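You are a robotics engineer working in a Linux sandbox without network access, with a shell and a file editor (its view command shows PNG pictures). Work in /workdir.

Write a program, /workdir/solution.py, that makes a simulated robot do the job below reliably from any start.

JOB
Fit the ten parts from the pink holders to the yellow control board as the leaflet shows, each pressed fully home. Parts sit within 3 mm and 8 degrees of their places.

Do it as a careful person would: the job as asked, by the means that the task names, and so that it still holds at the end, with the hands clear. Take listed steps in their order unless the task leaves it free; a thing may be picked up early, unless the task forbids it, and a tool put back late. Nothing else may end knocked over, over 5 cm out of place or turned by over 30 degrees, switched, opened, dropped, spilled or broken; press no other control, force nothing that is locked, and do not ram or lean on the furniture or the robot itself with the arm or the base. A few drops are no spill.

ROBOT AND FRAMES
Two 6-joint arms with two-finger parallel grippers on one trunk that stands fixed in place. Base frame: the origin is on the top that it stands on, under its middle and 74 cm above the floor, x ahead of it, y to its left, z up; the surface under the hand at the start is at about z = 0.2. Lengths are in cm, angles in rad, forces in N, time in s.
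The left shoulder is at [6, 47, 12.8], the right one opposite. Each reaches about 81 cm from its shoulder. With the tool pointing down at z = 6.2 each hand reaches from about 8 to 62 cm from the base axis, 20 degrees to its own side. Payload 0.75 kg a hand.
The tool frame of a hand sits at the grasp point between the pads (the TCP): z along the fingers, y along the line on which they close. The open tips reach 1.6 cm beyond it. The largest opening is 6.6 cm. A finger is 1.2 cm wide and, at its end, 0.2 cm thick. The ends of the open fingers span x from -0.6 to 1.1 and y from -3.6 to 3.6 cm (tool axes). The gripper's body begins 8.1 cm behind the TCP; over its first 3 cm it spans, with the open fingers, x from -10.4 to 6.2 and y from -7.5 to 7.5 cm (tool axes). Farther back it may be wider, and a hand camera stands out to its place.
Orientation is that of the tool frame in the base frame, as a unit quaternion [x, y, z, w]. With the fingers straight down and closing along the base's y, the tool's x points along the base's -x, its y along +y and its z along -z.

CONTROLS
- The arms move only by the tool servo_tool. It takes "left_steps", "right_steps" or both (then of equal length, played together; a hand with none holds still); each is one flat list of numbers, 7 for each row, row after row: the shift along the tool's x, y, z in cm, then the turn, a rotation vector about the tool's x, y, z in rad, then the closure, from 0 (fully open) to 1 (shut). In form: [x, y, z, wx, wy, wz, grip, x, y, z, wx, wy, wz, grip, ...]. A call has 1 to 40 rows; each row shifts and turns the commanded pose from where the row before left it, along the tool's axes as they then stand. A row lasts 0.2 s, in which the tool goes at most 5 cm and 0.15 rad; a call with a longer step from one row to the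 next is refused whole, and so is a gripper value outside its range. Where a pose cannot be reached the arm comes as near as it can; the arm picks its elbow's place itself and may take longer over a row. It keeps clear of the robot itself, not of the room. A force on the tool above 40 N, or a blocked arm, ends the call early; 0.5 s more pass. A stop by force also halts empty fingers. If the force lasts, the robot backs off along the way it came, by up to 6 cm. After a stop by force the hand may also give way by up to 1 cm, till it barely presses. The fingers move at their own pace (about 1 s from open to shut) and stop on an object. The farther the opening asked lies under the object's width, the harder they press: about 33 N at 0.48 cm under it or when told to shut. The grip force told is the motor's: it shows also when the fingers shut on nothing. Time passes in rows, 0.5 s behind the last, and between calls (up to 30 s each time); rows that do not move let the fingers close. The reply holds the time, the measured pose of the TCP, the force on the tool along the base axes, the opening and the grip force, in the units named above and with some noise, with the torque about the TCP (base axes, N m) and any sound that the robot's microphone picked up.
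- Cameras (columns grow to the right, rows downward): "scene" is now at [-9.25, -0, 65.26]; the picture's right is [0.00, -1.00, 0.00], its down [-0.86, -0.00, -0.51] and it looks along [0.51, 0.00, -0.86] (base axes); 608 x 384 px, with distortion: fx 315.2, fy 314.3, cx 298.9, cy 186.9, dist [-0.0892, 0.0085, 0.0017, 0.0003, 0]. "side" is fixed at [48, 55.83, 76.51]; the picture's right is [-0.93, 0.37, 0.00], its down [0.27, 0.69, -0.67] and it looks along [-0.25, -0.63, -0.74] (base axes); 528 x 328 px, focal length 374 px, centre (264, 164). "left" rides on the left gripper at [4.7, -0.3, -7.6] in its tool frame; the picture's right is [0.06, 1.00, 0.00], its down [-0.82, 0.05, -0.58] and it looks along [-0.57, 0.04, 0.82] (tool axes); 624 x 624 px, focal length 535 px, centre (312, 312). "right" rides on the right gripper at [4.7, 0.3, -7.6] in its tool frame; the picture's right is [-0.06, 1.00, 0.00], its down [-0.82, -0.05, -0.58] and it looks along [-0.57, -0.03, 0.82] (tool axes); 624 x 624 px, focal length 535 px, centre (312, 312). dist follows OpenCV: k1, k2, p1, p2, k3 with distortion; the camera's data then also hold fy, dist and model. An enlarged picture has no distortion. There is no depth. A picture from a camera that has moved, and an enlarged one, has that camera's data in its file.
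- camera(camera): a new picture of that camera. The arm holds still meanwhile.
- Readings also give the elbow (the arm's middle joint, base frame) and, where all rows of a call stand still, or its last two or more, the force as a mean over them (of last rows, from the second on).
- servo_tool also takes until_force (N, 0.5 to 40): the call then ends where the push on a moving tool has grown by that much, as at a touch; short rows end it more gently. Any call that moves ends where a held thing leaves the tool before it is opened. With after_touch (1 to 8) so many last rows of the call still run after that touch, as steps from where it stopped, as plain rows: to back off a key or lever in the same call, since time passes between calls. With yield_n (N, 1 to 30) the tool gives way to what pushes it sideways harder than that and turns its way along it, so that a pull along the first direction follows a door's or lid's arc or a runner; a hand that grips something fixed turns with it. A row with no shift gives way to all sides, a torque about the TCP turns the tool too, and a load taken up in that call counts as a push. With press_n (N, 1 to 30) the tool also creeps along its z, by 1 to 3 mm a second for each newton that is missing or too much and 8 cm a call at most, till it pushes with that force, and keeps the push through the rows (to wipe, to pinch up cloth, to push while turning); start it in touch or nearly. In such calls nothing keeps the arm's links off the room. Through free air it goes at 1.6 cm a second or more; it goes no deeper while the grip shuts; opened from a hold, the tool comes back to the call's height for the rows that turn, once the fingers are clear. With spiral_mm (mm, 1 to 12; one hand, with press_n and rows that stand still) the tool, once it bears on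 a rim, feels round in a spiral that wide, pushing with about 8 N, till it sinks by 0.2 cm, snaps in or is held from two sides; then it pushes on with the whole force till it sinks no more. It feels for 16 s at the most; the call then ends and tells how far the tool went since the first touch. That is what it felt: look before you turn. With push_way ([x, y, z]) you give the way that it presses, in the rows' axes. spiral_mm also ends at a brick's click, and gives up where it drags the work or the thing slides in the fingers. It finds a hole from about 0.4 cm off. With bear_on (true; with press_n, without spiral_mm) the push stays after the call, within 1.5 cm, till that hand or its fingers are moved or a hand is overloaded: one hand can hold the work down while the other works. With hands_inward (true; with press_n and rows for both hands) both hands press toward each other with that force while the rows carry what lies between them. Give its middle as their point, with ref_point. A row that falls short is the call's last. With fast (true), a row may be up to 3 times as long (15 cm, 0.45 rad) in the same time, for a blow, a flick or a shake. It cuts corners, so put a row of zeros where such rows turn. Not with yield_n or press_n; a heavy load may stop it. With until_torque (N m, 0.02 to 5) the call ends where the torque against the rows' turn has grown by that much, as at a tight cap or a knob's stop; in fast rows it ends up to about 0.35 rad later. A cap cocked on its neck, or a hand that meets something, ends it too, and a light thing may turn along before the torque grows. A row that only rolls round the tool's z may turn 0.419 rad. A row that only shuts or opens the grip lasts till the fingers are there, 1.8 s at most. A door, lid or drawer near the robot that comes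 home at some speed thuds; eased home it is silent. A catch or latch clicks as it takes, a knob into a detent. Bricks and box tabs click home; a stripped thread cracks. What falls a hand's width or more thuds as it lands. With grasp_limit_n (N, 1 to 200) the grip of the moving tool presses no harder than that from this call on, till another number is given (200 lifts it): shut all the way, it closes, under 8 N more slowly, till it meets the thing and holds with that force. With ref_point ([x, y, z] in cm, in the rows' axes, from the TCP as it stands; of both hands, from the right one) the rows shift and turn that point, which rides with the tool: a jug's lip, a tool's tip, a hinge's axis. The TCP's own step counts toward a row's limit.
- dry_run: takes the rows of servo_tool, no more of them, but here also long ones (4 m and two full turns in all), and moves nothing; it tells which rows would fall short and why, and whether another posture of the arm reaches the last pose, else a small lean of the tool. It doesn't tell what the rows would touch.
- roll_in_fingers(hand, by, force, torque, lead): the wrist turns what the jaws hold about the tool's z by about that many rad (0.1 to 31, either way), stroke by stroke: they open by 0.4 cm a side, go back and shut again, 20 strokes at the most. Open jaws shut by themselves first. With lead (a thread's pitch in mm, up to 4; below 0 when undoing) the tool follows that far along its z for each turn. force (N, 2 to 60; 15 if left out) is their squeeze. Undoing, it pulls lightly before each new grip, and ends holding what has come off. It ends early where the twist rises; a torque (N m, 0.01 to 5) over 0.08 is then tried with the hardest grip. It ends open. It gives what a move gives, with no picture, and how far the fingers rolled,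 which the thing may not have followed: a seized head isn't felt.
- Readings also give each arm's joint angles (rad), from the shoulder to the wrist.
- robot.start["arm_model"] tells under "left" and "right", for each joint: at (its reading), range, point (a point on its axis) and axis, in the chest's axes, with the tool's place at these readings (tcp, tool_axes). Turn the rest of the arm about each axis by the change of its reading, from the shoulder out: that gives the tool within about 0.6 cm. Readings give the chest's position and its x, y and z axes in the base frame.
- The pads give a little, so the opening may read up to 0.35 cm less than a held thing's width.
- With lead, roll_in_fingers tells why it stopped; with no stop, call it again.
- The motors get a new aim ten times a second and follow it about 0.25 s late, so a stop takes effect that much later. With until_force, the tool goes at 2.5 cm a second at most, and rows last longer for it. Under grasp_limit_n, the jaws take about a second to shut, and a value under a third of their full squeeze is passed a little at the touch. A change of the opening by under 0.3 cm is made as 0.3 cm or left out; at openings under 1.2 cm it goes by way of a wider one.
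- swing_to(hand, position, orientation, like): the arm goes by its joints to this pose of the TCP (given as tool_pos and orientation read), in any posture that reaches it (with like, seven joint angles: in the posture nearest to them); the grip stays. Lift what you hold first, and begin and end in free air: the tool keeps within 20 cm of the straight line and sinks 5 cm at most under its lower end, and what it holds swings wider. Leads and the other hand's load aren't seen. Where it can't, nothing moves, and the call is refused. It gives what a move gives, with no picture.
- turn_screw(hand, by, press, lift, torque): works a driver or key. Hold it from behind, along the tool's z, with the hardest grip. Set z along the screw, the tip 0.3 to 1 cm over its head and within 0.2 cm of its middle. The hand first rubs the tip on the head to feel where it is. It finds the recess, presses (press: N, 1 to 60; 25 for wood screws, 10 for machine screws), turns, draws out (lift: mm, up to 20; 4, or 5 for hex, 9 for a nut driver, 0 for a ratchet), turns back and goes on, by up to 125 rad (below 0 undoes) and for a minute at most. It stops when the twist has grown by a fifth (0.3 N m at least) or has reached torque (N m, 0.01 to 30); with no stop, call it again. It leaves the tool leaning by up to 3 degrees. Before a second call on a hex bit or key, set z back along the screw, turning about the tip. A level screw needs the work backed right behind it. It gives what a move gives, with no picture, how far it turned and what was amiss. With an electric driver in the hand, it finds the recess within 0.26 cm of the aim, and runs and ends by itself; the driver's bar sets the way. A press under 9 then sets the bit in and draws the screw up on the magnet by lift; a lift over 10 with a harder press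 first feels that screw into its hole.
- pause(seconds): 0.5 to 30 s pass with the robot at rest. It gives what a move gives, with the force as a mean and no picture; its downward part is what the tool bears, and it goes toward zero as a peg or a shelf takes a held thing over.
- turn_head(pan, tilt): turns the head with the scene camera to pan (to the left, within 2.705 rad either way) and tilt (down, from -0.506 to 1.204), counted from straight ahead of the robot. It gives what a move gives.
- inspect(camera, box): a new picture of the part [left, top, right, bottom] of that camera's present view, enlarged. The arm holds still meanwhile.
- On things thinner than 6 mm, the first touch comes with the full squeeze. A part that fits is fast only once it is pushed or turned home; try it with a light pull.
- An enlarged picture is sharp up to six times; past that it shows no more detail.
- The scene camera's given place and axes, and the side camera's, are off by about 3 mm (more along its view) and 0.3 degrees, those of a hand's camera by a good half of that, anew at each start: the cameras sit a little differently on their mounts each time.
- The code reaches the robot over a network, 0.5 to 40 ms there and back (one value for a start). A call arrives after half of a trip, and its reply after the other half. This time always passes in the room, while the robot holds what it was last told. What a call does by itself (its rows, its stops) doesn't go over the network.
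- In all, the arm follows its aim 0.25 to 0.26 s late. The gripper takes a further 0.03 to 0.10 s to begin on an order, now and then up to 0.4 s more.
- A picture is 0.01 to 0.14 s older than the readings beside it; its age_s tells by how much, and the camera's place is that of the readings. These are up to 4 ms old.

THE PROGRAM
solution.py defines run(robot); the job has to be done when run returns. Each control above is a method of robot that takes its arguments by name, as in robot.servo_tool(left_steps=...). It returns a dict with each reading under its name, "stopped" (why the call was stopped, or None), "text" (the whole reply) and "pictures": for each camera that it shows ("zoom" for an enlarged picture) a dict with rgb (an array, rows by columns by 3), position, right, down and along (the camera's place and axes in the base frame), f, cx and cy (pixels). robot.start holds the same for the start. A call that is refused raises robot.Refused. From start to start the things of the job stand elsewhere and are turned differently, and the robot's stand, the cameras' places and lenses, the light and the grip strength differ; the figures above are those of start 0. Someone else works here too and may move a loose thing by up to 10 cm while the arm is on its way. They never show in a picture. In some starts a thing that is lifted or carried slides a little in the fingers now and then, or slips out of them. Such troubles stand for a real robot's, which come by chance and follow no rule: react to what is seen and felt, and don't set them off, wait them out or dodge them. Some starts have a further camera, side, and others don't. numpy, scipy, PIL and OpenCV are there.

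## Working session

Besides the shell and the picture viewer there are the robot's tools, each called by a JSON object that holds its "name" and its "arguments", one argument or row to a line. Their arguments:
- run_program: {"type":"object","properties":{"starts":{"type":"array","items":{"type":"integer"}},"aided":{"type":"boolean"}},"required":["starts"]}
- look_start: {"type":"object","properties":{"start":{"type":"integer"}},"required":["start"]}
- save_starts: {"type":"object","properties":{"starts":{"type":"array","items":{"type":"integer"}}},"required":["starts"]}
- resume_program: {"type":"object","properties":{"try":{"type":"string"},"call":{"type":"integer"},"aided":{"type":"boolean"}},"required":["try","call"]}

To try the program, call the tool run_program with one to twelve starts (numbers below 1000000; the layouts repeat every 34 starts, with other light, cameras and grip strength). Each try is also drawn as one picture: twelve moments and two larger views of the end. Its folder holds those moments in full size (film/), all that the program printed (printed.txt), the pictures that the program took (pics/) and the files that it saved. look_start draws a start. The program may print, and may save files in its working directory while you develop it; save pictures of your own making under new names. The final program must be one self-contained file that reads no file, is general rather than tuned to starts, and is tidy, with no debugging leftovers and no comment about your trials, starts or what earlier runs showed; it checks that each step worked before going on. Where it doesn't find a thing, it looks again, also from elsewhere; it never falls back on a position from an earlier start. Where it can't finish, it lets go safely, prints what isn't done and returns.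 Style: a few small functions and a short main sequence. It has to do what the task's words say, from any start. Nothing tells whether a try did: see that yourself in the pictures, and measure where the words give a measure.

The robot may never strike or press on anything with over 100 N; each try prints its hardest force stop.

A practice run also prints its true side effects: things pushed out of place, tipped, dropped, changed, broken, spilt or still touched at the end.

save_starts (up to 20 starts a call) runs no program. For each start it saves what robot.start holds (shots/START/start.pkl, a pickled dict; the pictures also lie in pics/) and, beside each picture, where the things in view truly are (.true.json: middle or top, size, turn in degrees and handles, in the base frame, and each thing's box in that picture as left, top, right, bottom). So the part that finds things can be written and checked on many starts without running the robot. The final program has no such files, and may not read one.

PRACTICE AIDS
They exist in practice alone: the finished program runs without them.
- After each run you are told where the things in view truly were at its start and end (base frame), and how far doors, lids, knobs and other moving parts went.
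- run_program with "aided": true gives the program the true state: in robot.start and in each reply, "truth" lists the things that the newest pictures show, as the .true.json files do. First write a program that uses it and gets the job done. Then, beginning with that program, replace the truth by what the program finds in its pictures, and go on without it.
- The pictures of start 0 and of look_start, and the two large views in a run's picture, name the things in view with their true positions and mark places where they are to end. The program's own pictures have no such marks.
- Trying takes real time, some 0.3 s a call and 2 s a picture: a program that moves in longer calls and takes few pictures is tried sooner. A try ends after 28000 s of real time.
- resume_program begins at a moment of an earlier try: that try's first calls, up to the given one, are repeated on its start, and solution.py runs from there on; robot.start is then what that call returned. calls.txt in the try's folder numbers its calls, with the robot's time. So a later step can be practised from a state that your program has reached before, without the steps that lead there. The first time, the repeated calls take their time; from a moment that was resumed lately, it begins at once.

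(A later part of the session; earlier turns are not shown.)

View /workdir/runs/040_start116/film.png

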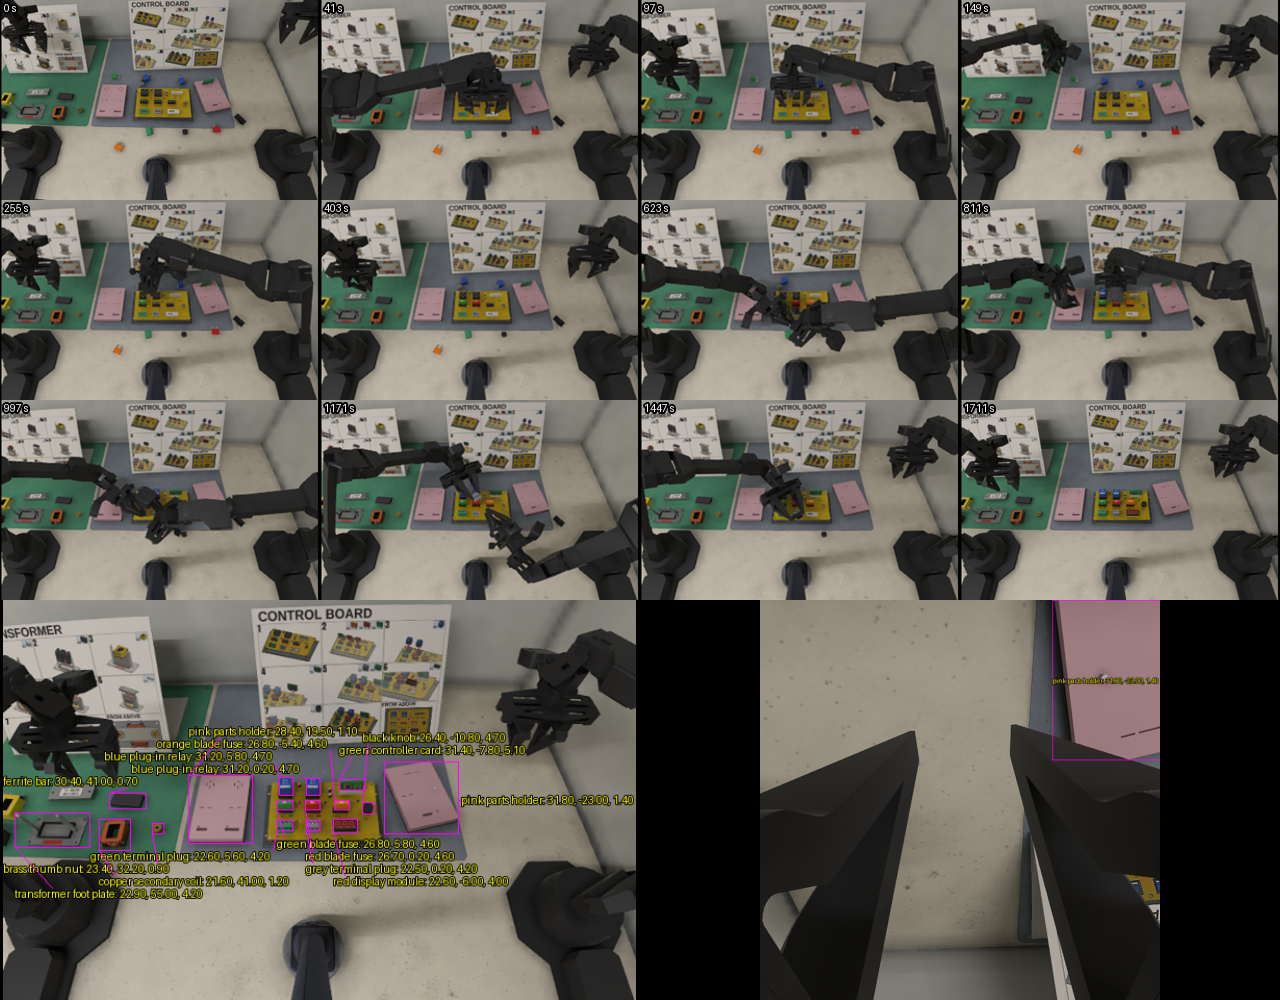

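```bash
cd /workdir; cmp solution.py old/final_040.py && echo same; ls; ls runs | tail -15
```

```text
same
build.py
data
dev
old
pics
runs
shots
solution.py
src
start0
tmp
tools_montage.py
039_start97
039_start98
039_start99
040_start105
040_start106
040_start107
040_start108
040_start109
040_start110
040_start113
040_start114
040_start115
040_start116
040_start117
040_start118
```

```bash
cd /workdir; d=$(ls -d runs/040*116*); echo $d; ls $d; cat $d/printed.txt; sed -n 805,870p $d/calls.txt | cut -c1-220
```

```text
runs/040_start116
calls.txt
film
film.png
pics
printed.txt
solution.py
Setback: the display is not where it seemed to be
Setback: the right arm met something
While clearing the hands: the right arm was held up
Setback: the right arm met something
While clearing the hands: the right arm was held up
All ten parts are fitted.
805 1269.9 s inspect
806 1269.9 s inspect
807 1269.9 s inspect
808 1271.0 s inspect
809 1272.4 s inspect
810 1274.1 s inspect
811 1275.0 s inspect
812 1284.5 s servo_tool
813 1287.0 s servo_tool
814 1287.0 s inspect
815 1292.6 s servo_tool
816 1292.6 s inspect
817 1300.5 s servo_tool
818 1302.1 s servo_tool
819 1303.0 s servo_tool
820 1303.0 s camera
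821 1304.2 s servo_tool
822 1305.1 s servo_tool
823 1306.0 s servo_tool
824 1306.7 s servo_tool
825 1307.9 s servo_tool
826 1309.6 s servo_tool
827 1310.9 s servo_tool
828 1315.5 s servo_tool
829 1317.0 s servo_tool
830 1318.4 s servo_tool
831 1319.1 s swing_to
832 1319.1 s inspect
833 1319.1 s inspect
834 1319.1 s inspect
835 1319.2 s inspect
836 1320.2 s inspect
837 1321.5 s inspect
838 1323.0 s inspect
839 1323.4 s inspect
840 1328.7 s servo_tool
841 1333.2 s servo_tool
842 1333.3 s inspect
843 1342.0 s servo_tool
844 1342.0 s inspect
845 1348.9 s servo_tool
846 1356.1 s servo_tool
847 1357.0 s servo_tool
848 1357.0 s camera
849 1358.2 s servo_tool
850 1359.1 s servo_tool
851 1360.0 s servo_tool
852 1361.1 s servo_tool
853 1362.0 s servo_tool
854 1363.7 s servo_tool
855 1365.3 s servo_tool
856 1369.8 s servo_tool
857 1371.3 s servo_tool
858 1372.7 s servo_tool
859 1373.4 s swing_to
860 1373.4 s inspect
861 1373.4 s inspect
862 1373.4 s inspect
863 1373.5 s inspect
864 1374.6 s inspect
865 1376.1 s inspect
866 1377.0 s inspect
867 1384.2 s servo_tool
868 1389.7 s servo_tool
869 1389.7 s inspect
870 1398.9 s servo_tool
```

```bash
cd /workdir; wc -l src/*.py; cat src/50_arm.py
```

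```text
  135 src/10_geometry.py
  101 src/20_solids.py
  124 src/30_models.py
  280 src/40_vision.py
  268 src/50_arm.py
  215 src/60_cell.py
  189 src/70_plans.py
  409 src/80_skills.py
   95 src/90_main.py
 1816 total
# ---------------------------------------------------------------- one arm

STILL = np.array([0.5, 0.6, 1, 2, 2, 4]) * 1e-3
STIFFNESS = np.array([240, 240, 240, 60, 60, 30]) * 100.0
PARKED = {"left": frame(DOWN, (24, 36, 20)), "right": frame(DOWN, (30, -36, 20))}


class Arm:
    """Works in true poses: it makes up for the joints' zero errors, their sag and their friction."""

    def __init__(self, cell, side):
        self.cell, self.side = cell, side
        self.offset, self.base, self.fix, self.bias = np.zeros(6), np.zeros(3), np.eye(4), np.zeros(6)
        self.aim = self.joints()
        self.given_mount = self.mount = inv(self.pose()) @ camera_pose(cell.robot.start["pictures"][side])
        self.grip, self.gain, self.held, self.misses, self.snapped = 0.0, np.ones(3), None, [], False

    @property
    def other(self):
        return self.cell.arms["left" if self.side == "right" else "right"]

    @property
    def gap(self):
        return self.cell.reply[self.side + "_finger_gap"]

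    @property
    def hand(self):
        return hand_shape(round(self.gap, 1))

    def joints(self):
        reply = self.cell.reply
        R = Rotation.from_quat(reply[self.side + "_orientation"]).as_matrix()
        return backward(self.side, frame(R, reply[self.side + "_tool_pos"])) + self.offset

    def pose(self, q=None):
        return self.fix @ shift(*self.base) @ forward(self.side, self.joints() if q is None else q)

    def solve(self, T):
        return backward(self.side, inv(self.fix @ shift(*self.base)) @ T)

    def leeway(self, T):
        return leeway(self.side, self.solve(T) - self.offset)

    def aim_for(self, q, way):
        """The aim that brings joints to q, turning these ways: it leads them against the arm's weight and friction."""
        elbow, wrist, _ = chain(self.side, q)
        lever = (0.25 * elbow + 0.75 * wrist - SHOULDERS[self.side])[:2] @ [np.cos(q[0]), np.sin(q[0])]
        sag, slack = np.array([[0, 2.2 + 0.43 * lever, 9, 0, 0, 0], [3.5, 2 + 0.22 * lever, 6, 2.5, 1.5, 5]]) * 1e-3
        return q - self.offset + self.bias - sag + slack * np.sign(way)

    def play(self, aims, rest=1, **options):
        """Sends the joints through these aims."""
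        rows = []
        for aim in aims:
            for count in itertools.count(1):
                poses = [forward(self.side, self.aim + (aim - self.aim) * k / count) for k in range(count + 1)]
                steps = [inv(a) @ b for a, b in zip(poses, poses[1:])]
                if all(norm(step[:3, 3]) < 3.5 and np.trace(step) > 2 + 2 * np.cos(0.14) for step in steps):
                    break
            rows += [[*step[:3, 3], *rotvec(step), self.grip] for step in steps]
            self.aim = aim
        rows += [[0] * 6 + [self.grip]] * rest
        for first in range(0, len(rows), 40):
            numbers = [float(number) for row in rows[first:first + 40] for number in row]
            self.cell.reply = self.cell.robot.servo_tool(**{self.side + "_steps": numbers}, **options)
            dbg.moved(self) #DBG
            self.snapped |= "snap" in self.cell.reply["text"]
            if self.cell.reply["stopped"]:
                self.aim = self.joints() - self.offset
                return False
        return True

    def open(self, gap):
        self.grip = float(np.clip(1 - gap / OPENING, 0, 1))
        self.play([])

    def glide(self, goal, pace=1.0, learn=True):
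        """Goes straight to a pose, `pace` cm a row. Learns from where it comes to rest, unless it touches."""
        start, target = self.pose(), self.solve(goal)
        way, change = difference(goal, start), target - self.joints()
        count = int(max(norm(way[:3]) / pace, norm(way[3:]) / 0.1)) + 1
        moving = np.abs(change) > STILL
        done = self.play([np.where(moving, self.aim_for(self.solve(between(start, goal, (k + 1) / count)), change), self.aim)
                          for k in range(count)])
        if done and learn:
            self.bias = self.bias + 0.5 * moving * np.clip(target - self.joints(), -0.015, 0.015)
        return done

    def settle(self, goal, tolerance, pace=1.0):
        """Glides to a pose and corrects what is left, a few times at most."""
        for attempt in range(5):
            moved, error = self.glide(goal, pace), norm(difference(goal, self.pose())[:3])
            resisted = attempt > 2 or norm(self.cell.reply[self.side + "_contact_force"]) > 20
            if not moved or (resisted and error > 0.6):
                raise Setback(f"the {self.side} arm met something")
            if error < tolerance * (1 + attempt / 4):
                break

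    def dive(self, drop, force, point):
        """Lowers a point of the tool by `drop`, and then loads the joints' springs with a force straight down."""
        J = jacobian(self.side, self.joints(), point)
        low, load = self.aim - drop * inv(J)[:, 2], -force * J[2] / STIFFNESS
        self.play([(self.aim + low) / 2, low, low + load / 2, low + load], rest=5)

    def push(self, force, point, rows=3, rest=1):
        """Sets the joints' springs so that a point of the tool presses straight down with this force."""
        q = self.joints()
        goal = self.aim_for(q, np.array([0, 1, 1, 0, 0, 0]) * force) - force * jacobian(self.side, q, point)[2] / STIFFNESS
        return self.play(np.linspace(self.aim, goal, rows + 1)[1:], rest)

    def press(self, forces, point):
        """Bears down harder and harder till something snaps home, and eases off again."""
        for force in forces:
            going = self.push(force, point)
            dbg.say("push", force, self.cell.reply[self.side + "_contact_force"], apply(self.pose(), point), self.snapped) #DBG
            if self.snapped or not going:
                break
        if going:
            self.push(force, point, 1)
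            dbg.say("push", force, self.cell.reply[self.side + "_contact_force"], apply(self.pose(), point)) #DBG
        self.push(0, point, rest=3)

    def room(self, T, hand):
        """The least gap between the hand at this pose and the table, the things on it and the other hand."""
        gaps = [apply(T, hand.corners)[:, 2].min() - MAT, clearance(hand, T, self.cell.world)]
        relative = inv(self.other.pose()) @ T
        return min(gaps + [clearance(hand, relative, self.other.hand)] * bool(norm(relative[:3, 3]) < 40))

    def detours(self, goal):
        """Lists of poses by way of which the hand might go to the goal, simplest first."""
        side = np.sign(SHOULDERS[self.side][1])
        ends = [[[], [shift(z=max(2, 14 - T[2, 3])) @ T], [T @ shift(z=-8)], [shift(y=9 * side) @ T]] for T in (self.pose(), goal)]
        ways = [first + middle + last for middle in ([], [frame(DOWN, (24, 16 * side, 18))], [PARKED[self.side]])
                for first in ends[0] for last in ends[1]]
        return sorted(ways, key=len)

    def route(self, goal):
        """The joint angles by way of which the arm gets to a pose through free air, or None."""
        needed = min(3.0 if self.held else 1.5, self.room(self.pose(), self.hand) - 0.3, max(0, self.room(goal, self.hand)) - 0.3)
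        best = (min(needed, 0.5) - 1e-6, None)
        for stops in self.detours(goal):
            path = [self.joints()] + [self.solve(T) for T in stops + [goal]]
            samples = np.vstack([np.linspace(a, b, 3 + int(np.abs(b - a) @ [20, 20, 15, 8, 8, 4]))[1:]
                                 for a, b in zip(path, path[1:])])
            if min(leeway(self.side, q - self.offset) for q in samples) < min(-0.05, leeway(self.side, self.aim) - 0.02):
                continue
            rooms = list(itertools.takewhile(lambda room: room > best[0], (self.room(self.pose(q), self.hand) for q in samples)))
            best = (min(rooms), path) if len(rooms) == len(samples) else best
            if best[1] and best[0] >= needed:
                break
        return best[1]

    def travel(self, goal, path=None):
        path = path or self.route(goal)
        if path is None:
            raise Setback(f"no clear way for the {self.side} arm")
        if not self.play([self.aim_for(b, b - a) for a, b in zip(path, path[1:])], rest=2):
            raise Setback(f"the {self.side} arm met something")
        if np.abs(self.joints() - path[-1]).max() > 0.07:
            self.play([], rest=5)
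        if np.abs(self.joints() - path[-1]).max() > 0.07:
            dbg.say("OFF", (self.joints() - path[-1]) * 1e3) #DBG
            self.aim = self.aim_for(self.joints(), 0)
            raise Setback(f"the {self.side} arm was held up")

    @property
    def parked(self):
        return norm(difference(self.pose(), PARKED[self.side])[:3]) < 4

    def park(self):
        """Goes out of the way, and there sets the commanded pose outright, as a knock may have shifted it."""
        self.fix = np.eye(4)
        if not self.parked:
            self.travel(PARKED[self.side])
            T = forward(self.side, self.aim)
            self.cell.reply = self.cell.robot.swing_to(
                hand=self.side, position=T[:3, 3].tolist(), orientation=Rotation.from_matrix(T[:3, :3]).as_quat().tolist(),
                like=list(self.cell.reply[self.side + "_joint angles"]))
            dbg.moved(self) #DBG

    def view(self, target=None, zoom=1.0):
        """A picture of the hand camera, enlarged about a point."""
        robot, picture = self.cell.robot, self.cell.robot.start["pictures"][self.side]
        if zoom > 1:
            local = apply(inv(self.pose() @ self.mount), target)
            reply = robot.inspect(camera=self.side, box=zoom_box(picture, local, zoom))
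        else:
            reply = robot.camera(camera=self.side)
        view = self.posed(next(iter(reply["pictures"].values()))); dbg.shot(view, view.picture, reply, self); return view #DBG
        return self.posed(next(iter(reply["pictures"].values())))

    def posed(self, picture):
        q = backward(self.side, camera_pose(picture) @ inv(self.given_mount)) + self.offset
        blockers = [(hand_shape(round(self.gap, 1), False), self.pose(q)), (self.other.hand, self.other.pose())]
        view = View(picture, self.pose(q) @ self.mount, self.gain, blockers)
        view.joints, view.tool = q, self.pose(q)
        return view

    def board_view(self, hiding, target=None, zoom=1.0):
        """A view of the board, by which the arm also corrects its idea of where it is."""
        view, cell = self.view(target, zoom), self.cell
        view.blockers += cell.on_board() + hiding
        board, share = fit_board(view, cell.board, 12)
        dbg.state['share'] = share; old = view #DBG
        if share > 0.15:
            self.fix = cell.board @ inv(board) @ self.fix
        view = self.posed(view.picture)
        dbg.shot(view, view.picture, dict(truth=old.truth), self) #DBG
        view.blockers += cell.on_board() + [(BOARD, cell.board)]
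        return view

    def viewpoint(self, target, heading, slant, distance):
        """The tool pose from which the hand camera looks at a point, with this heading and slant from the vertical."""
        R = rot(z=heading) @ DOWN @ rot(y=0.61 - slant)
        return frame(R, target - R @ (self.mount[:3, 3] + distance * self.mount[:3, 2]))

    def look(self, target, heading, slant=0.6, distance=17.0, drawback=lambda eye: 0.0):
        """Brings the camera as near to the wanted viewpoint as it can get, counting each eye point's drawback too."""
        options = []
        for swing, tilt, back in itertools.product(np.arange(-8, 8) * PI / 8, (0.1, 0.35, 0.6, 0.85, 1.05), (0, 5, 10)):
            T = self.viewpoint(target, (heading or 0.0) + swing, tilt, distance + back)
            if self.leeway(T) > 0.03:
                options.append((abs(swing) * (heading is not None) + 1.5 * abs(tilt - slant) + 0.12 * back
                                + drawback((T @ self.mount)[:3, 3]), T))
        free = (T for _, T in sorted(options, key=lambda option: option[0]) if self.room(T, self.hand) > 2)
        for T in itertools.islice(free, 12):
            if path := self.route(T):
                return self.travel(T, path)
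        raise Setback(f"the {self.side} hand cannot look there")

    def calibrate(self):
        """Finds the joints' zero errors from views of the board."""
        board, sign, sights, gains = self.cell.board, np.sign(SHOULDERS[self.side][1]), [], []
        for heading, slant, distance, y in ((0, 0.6, 26, 0), (-1.5, 0.8, 22, -2), (-1.2, 0.35, 20, 4), (-2.8, 0.6, 19, 3),
                                            (1.5, 0.6, 19, 3), (0.2, 0.85, 18, 5), (0, 0.45, 17, -3)):
            self.look(apply(board, [0, sign * y, 0]), sign * heading, slant, distance)
            view = self.view()
            T, share = fit_board(view, board, 96 if len(sights) < 3 else 48)
            dbg.draw("calibrate", view, [(BOARD, T)], share, difference(T, board)) #DBG
            if share > 0.25:
                gains.append(white_balance(view, T) * self.gain)
                self.gain = np.median(gains, axis=0)
                sights.append((view.joints - self.offset, board @ inv(T) @ view.pose))
                self.adjust(sights)
        self.park()
        if len(sights) < 4:
            raise Setback(f"the {self.side} camera did not make out the board")

    def adjust(self, sights):
        """Fits the zero errors, the base and the camera mount to pairs of joint readings and true camera poses."""
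        def misfit(values):
            self.offset, self.base = values[:6], values[6:9]
            self.mount = self.given_mount @ frame(rot(*values[12:]), values[9:12])
            errors = [difference(self.pose(q + self.offset) @ self.mount @ shift(z=12), seen @ shift(z=12)) for q, seen in sights]
            return np.r_[np.ravel(errors / np.repeat([0.1, 0.004], 3)), values / np.repeat([0.05, 0.05, 0.4, 0.15, 0.003], 3)]
        misfit(least_squares(misfit, np.zeros(15), loss="soft_l1", f_scale=2, x_scale="jac").x)
        dbg.say("adjust", self.offset * 1e3, self.base, difference(self.mount, self.given_mount)[:3]) #DBG


def zoom_box(picture, local, zoom):
    """The box of a camera's picture that is enlarged about a point, given in the camera's axes."""
    flat, size = local[:2] / local[2], np.array(picture["rgb"].shape[1::-1])
    k1, k2 = picture.get("dist", (0, 0))[:2]
    pixel = flat * (1 + k1 * (flat @ flat) + k2 * (flat @ flat) ** 2) * picture["f"] + [picture["cx"], picture["cy"]]
    corner = np.clip(pixel - size / zoom / 2, 0, size - size / zoom)
    return [int(value) for value in (*corner, *(corner + size / zoom))]
```

```bash
cd /workdir; cat src/70_plans.py
```

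```text
# ---------------------------------------------------------------- choosing grasps and poses

Grasp = collections.namedtuple("Grasp", "cost tool width opening")
Meeting = collections.namedtuple("Meeting", "cost grasp pose")
BY_THE_TABLE = 8.0


def grasps(part, toward, limit):
    """Ways to pinch the part, cheapest first, with the tool at most `limit` off a direction in the part's frame."""
    half, found = part.body / 2, []
    sides = [(spin[:3, 0], part.body[0]) for spin in part.spins] if part.round else [
        (sign * axis, width) for axis, width in zip(np.eye(3)[:2], part.body) for sign in (1, -1)]
    for closing, width in sides + [(sign * UP, 2 * (part.body[2] - part.middle[2])) for sign in (1, -1)]:
        if abs(closing @ toward) > np.sin(min(limit, 0.7)):
            continue
        centre = part.middle if closing[2] else half[2] * UP
        face, unsteady = face_points(part, closing), 2.5 * abs(closing[2]) + 0.12 * (part.body[:2].max() / width - 1)
        straight = unit(toward - closing * (closing @ toward))
        for tilt in np.arange(-4, 5) * 0.2:
            approach = rot(*closing * tilt) @ straight
            off = np.arccos(np.clip(approach @ toward, -1, 1))
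            if off > limit:
                continue
            R = np.c_[np.cross(closing, approach), closing, approach]
            deep, wide = [np.min(half / (np.abs(R[:, k]) + 1e-6)) for k in (2, 0)]
            for depth, aside in itertools.product({min(deep - short, 2 - deep) for short in (0.1, 0.22, 0.35, 0.55, 0.8, 1.2)}, (0, -0.45, 0.45)):
                across, behind = np.abs(face @ R[:, 0] - aside * wide), depth - face @ approach
                area = 0.01 * np.count_nonzero((behind > 0) & (across < 0.6 + 0.3 * behind)) * (1 + part.round)
                cost = unsteady + 1.2 * off + 1.5 * max(0, 1.2 - area) + 0.2 * (deep - depth) + abs(aside)
                tool = frame(R, centre + (depth - TIP) * approach + (aside * wide - 0.25) * R[:, 0])
                found += [Grasp(cost + extra, tool, width, round(min(width + spare, OPENING), 1))
                          for spare, extra in ((1.4, 0), (0.7, 0.5)) if area > 0.3]
    return sorted(found, key=lambda grasp: grasp.cost)


def face_points(part, closing):
    """Points, a millimetre apart and counted from its middle, of the face on which a pad can bear."""
    first = np.array([1.0, 0, 0]) if closing[2] else UP
    axes = np.array([first, np.cross(closing, first)])
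    half = np.abs(axes) @ part.body / 2 - 0.08
    if part.round:
        half = np.array([half[0] * (0.7 if closing[2] else 1), 0.7 if closing[2] else 0.3])
    return grid(*(np.arange(0.05 - extent, extent, 0.1) for extent in half)).reshape(-1, 2) @ axes


def strain(arm, T, margin=0.0):
    """The cost of an awkward posture."""
    q = arm.solve(T) - arm.offset
    room = leeway(arm.side, q)
    return np.inf if room < 0.02 + margin else 4 * max(0, 0.15 - room) + 3 * max(0, 0.85 - q[2]) + 2 * max(0, 0.6 - q[4])


def tightness(gap, least, ample):
    """The cost of passing this close."""
    return np.inf if gap < least else 1.5 * max(0, ample - gap) / (ample - least)


def plan_insertion(arm, part, tool, width, margin=0.0):
    """The cost of seating the part with this grasp, and the seat, in the turn that suits best."""
    best, slant = (np.inf, None), np.arccos(np.clip(-tool[2, 2], -1, 1))
    lever = norm(apply(tool, [0.25, 0, 1.0])[:2])
    for spin in part.spins if slant < 0.7 - margin else ():
        seat = arm.cell.board @ part.seat @ spin
        T = seat @ tool
        facing_out = unit(part.seat[:2, 3] + [0.01, 0]) @ -T[:2, 0]
        cost = 1.5 * slant + lever + strain(arm, T, margin) + strain(arm, shift(z=4) @ T, margin) + 0.2 * (1 + facing_out)
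        if cost < best[0]:
            cost += tightness(clearance(hand_shape(round(width + 0.8, 1)), T, arm.cell.world), margin - 0.03, 0.45)
            best = (cost, seat) if cost < best[0] else best
    return best


def receiving_grasps(arm, part):
    """The grasps from above with which this arm can seat the part, cheapest first."""
    found, known = [], {}
    for grasp in grasps(part, -UP, 0.45):
        if norm(apply(grasp.tool, [0.25, 0, 1.0])[:2]) < 0.7:
            kind = tuple((grasp.tool[2] if len(part.spins) > 1 else grasp.tool.ravel()).round(2)) + (grasp.width,)
            if kind not in known:
                known[kind] = plan_insertion(arm, part, grasp.tool, grasp.width, 0.08)[0]
            found += [grasp._replace(cost=grasp.cost + known[kind])] * bool(known[kind] < np.inf)
    return sorted(found, key=lambda grasp: grasp.cost)


def plan_meeting(giver, tool, width, offers, margin=0.0):
    """The taker's grasp and the part's pose for handing it over low above the free table, or None."""
    taker, hand, usable = giver.other, hand_shape(round(width, 1)), []
    for offer in offers:
        if len(usable) >= 4 and offer.cost >= sorted(grasp.cost for grasp in usable)[3]:
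            break
        gap, relative = np.inf, inv(tool) @ offer.tool
        for opening, back in [(offer.width, 0)] + [(offer.opening, back) for back in (0, 1.5, 3.2, 5)]:
            gap = min(gap, clearance(hand_shape(round(opening, 1)), relative @ shift(z=-back), hand))
            if gap < 0.03 + 2 * margin:
                break
        else:
            usable.append(offer._replace(cost=offer.cost + (2 if margin else 1) * tightness(gap, 0.03, 0.45)))
    inward, options = -np.sign(SHOULDERS[giver.side][1]) * PI / 2, []
    for offer in sorted(usable, key=lambda grasp: grasp.cost)[:4]:
        for swing, slant, roll in itertools.product((-1, -0.6, 0, 0.6, 1), (0.45, 0.8, 1.15, 1.5), np.arange(12) * PI / 6):
            R = rot(z=inward + swing) @ rot(y=PI - slant) @ rot(z=roll) @ tool[:3, :3].T
            facing = R @ offer.tool[:3, 2]
            if facing[2] < 0.15 and facing[1] * inward < 0.1:
                for x, z in ((15, 9), (17, 14), (22, 18)):
                    T = frame(R, (x, 0, z))
                    cost = offer.cost + 0.08 * z + strain(giver, T @ tool, margin) + strain(taker, T @ offer.tool, margin)
                    options += [Meeting(cost, offer, T)] * bool(cost < np.inf)
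    for meeting in sorted(options, key=lambda option: option.cost):
        poses = [(arm, meeting.pose @ grip @ shift(z=-back))
                 for arm, grip in ((giver, tool), (taker, meeting.grasp.tool)) for back in (0, 5)]
        if all(arm.leeway(T) > 0.03 + margin and apply(T, hand.corners)[:, 2].min() > 3
               and clearance(hand, T, arm.cell.world) > 2 for arm, T in poses):
            return meeting
    return None


def plan_pick(arm, part, T):
    """The best grasp of a loose part, or None; its cost counts the whole way to the socket."""
    floor = np.clip(apply(T, part.shape.corners)[:, 2].min(), MAT - 0.4, MAT)
    offers, options = None, []
    for grasp in grasps(part, T[:3, :3].T @ -UP, 0.85):
        if len(options) >= 200 or (options and grasp.cost > min(option.cost for option in options) + 4):
            break
        tool, hand = T @ grasp.tool, hand_shape(grasp.opening)
        cost = grasp.cost + tightness(apply(tool, hand.corners)[:, 2].min() - floor, 0.04, 0.05)
        cost += cost < np.inf and strain(arm, tool) + strain(arm, tool @ shift(z=-5))
        if cost < np.inf:
            gap = min(clearance(hand, tool @ shift(z=-back), arm.cell.world) for back in (0, 1.5, 4))
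            cost += tightness(gap, -0.1, 0.5) + 20 * max(0, 0.12 - gap)
            cost += 1.5 * sum(alike(tool, missed, 1.2) for missed in arm.misses)
        options += [grasp._replace(cost=cost)] * bool(cost < np.inf)
    best, tried = None, []
    for grasp in sorted(options, key=lambda option: option.cost):
        if (best and grasp.cost + 1 > best.cost) or len(tried) == 24:
            break
        if any(norm(difference(grasp.tool, other) * [1, 1, 1, 1.5, 1.5, 1.5]) < 0.4 for other in tried):
            continue
        tried.append(grasp.tool)
        rest = plan_insertion(arm, part, grasp.tool, grasp.width, 0.08)[0]
        if rest == np.inf:
            offers = receiving_grasps(arm.other, part) if offers is None else offers
            meeting = plan_meeting(arm, grasp.tool, grasp.width, offers, 0.06)
            rest = 1 + meeting.cost if meeting else np.inf
        grasp = grasp._replace(cost=grasp.cost + min(rest, BY_THE_TABLE + layings(part, grasp.tool, grasp.width)[0][0]))
        best = grasp if best is None or grasp.cost < best.cost else best
    return best


def best_pick(cell, part, T):
    """The arm that had best take the part and its grasp; no grasp if neither can get at it."""
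    plans = [(arm, grasp) for arm in cell.arms.values() if (grasp := plan_pick(arm, part, T))]
    dbg.say("plans", [(arm.side, round(float(grasp.cost), 1)) for arm, grasp in plans]) #DBG
    return min(plans, key=lambda plan: plan[1].cost, default=(cell.nearest_arm(T[:3, 3]), None))


def layings(part, tool, width):
    """Ways to set down the part from this grasp, cheapest first: cost, the part's direction that is up, its height.

    The part tips over onto the face that is lowest, which had better not be its top."""
    hand, found = hand_shape(round(min(width + 1.2, OPENING), 1)).corners, []
    spare = np.where(hand[:, 2] < 0, 1.0, 0.05)
    for lean in itertools.product((0, -0.25, 0.25, -0.5, 0.5, -0.7, 0.7), np.arange(-1.05, 1.1, 0.15)):
        up = tool[:3, :3] @ rot(*lean) @ -UP
        lowest = (part.shape.corners @ up).min()
        drop = max(0, lowest - (apply(tool, hand) @ up - spare).min())
        face = np.abs(up / part.body).argmax()
        fall = np.arccos(min(1, norm(up[:2]) if part.round and face < 2 else abs(up[face])))
        awkward = 5 * np.clip(4 + 3 * np.abs(up / part.body)[:2].max() * part.body[2] / up[2], 0, 1) if up[2] < 0 else 0
        found.append((3 * drop + 1.5 * fall + awkward + 0.5 * norm(lean) + 0.5 * (face == 1), up, MAT + drop - lowest))
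    return sorted(found, key=lambda laying: laying[0])


def plan_parking(arm, part, held):
    """The tool pose that sets the held part down on the free table where both arms reach it."""
    cell, hand, options = arm.cell, hand_shape(round(min(arm.gap + 1.2, OPENING), 1)), []
    spots = np.array([[x, y, 3.0] for x in (12, 15, 18, 21) for y in range(-16, 17, 4)])
    crowding = np.maximum(0, 5.5 - np.minimum(cell.world.distance(spots), cell.world.distance(spots - 2.5 * UP)))
    crowding += 0.08 * np.abs(spots[:, 1]) + 0.1 * np.abs(spots[:, 0] - 16)
    for cost, up, height in layings(part, inv(held), arm.gap)[:16]:
        for i, yaw in itertools.product(np.argsort(crowding)[:5], np.arange(12) * PI / 6):
            R = rot(z=yaw) @ raising(up)
            T = frame(R, [*(spots[i] - R @ part.middle)[:2], height]) @ inv(held)
            options.append((cost + crowding[i] + sum(strain(arm, pose) for pose in (T, shift(z=4) @ T, T @ shift(z=-4))), T))
    for cost, T in sorted(options, key=lambda option: option[0]):
        if cost < np.inf and min(clearance(hand, T @ shift(z=-back), cell.world) for back in (0, 4)) > 1:
            return T
    raise Setback(f"no room to lay the {part.name} down")
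```

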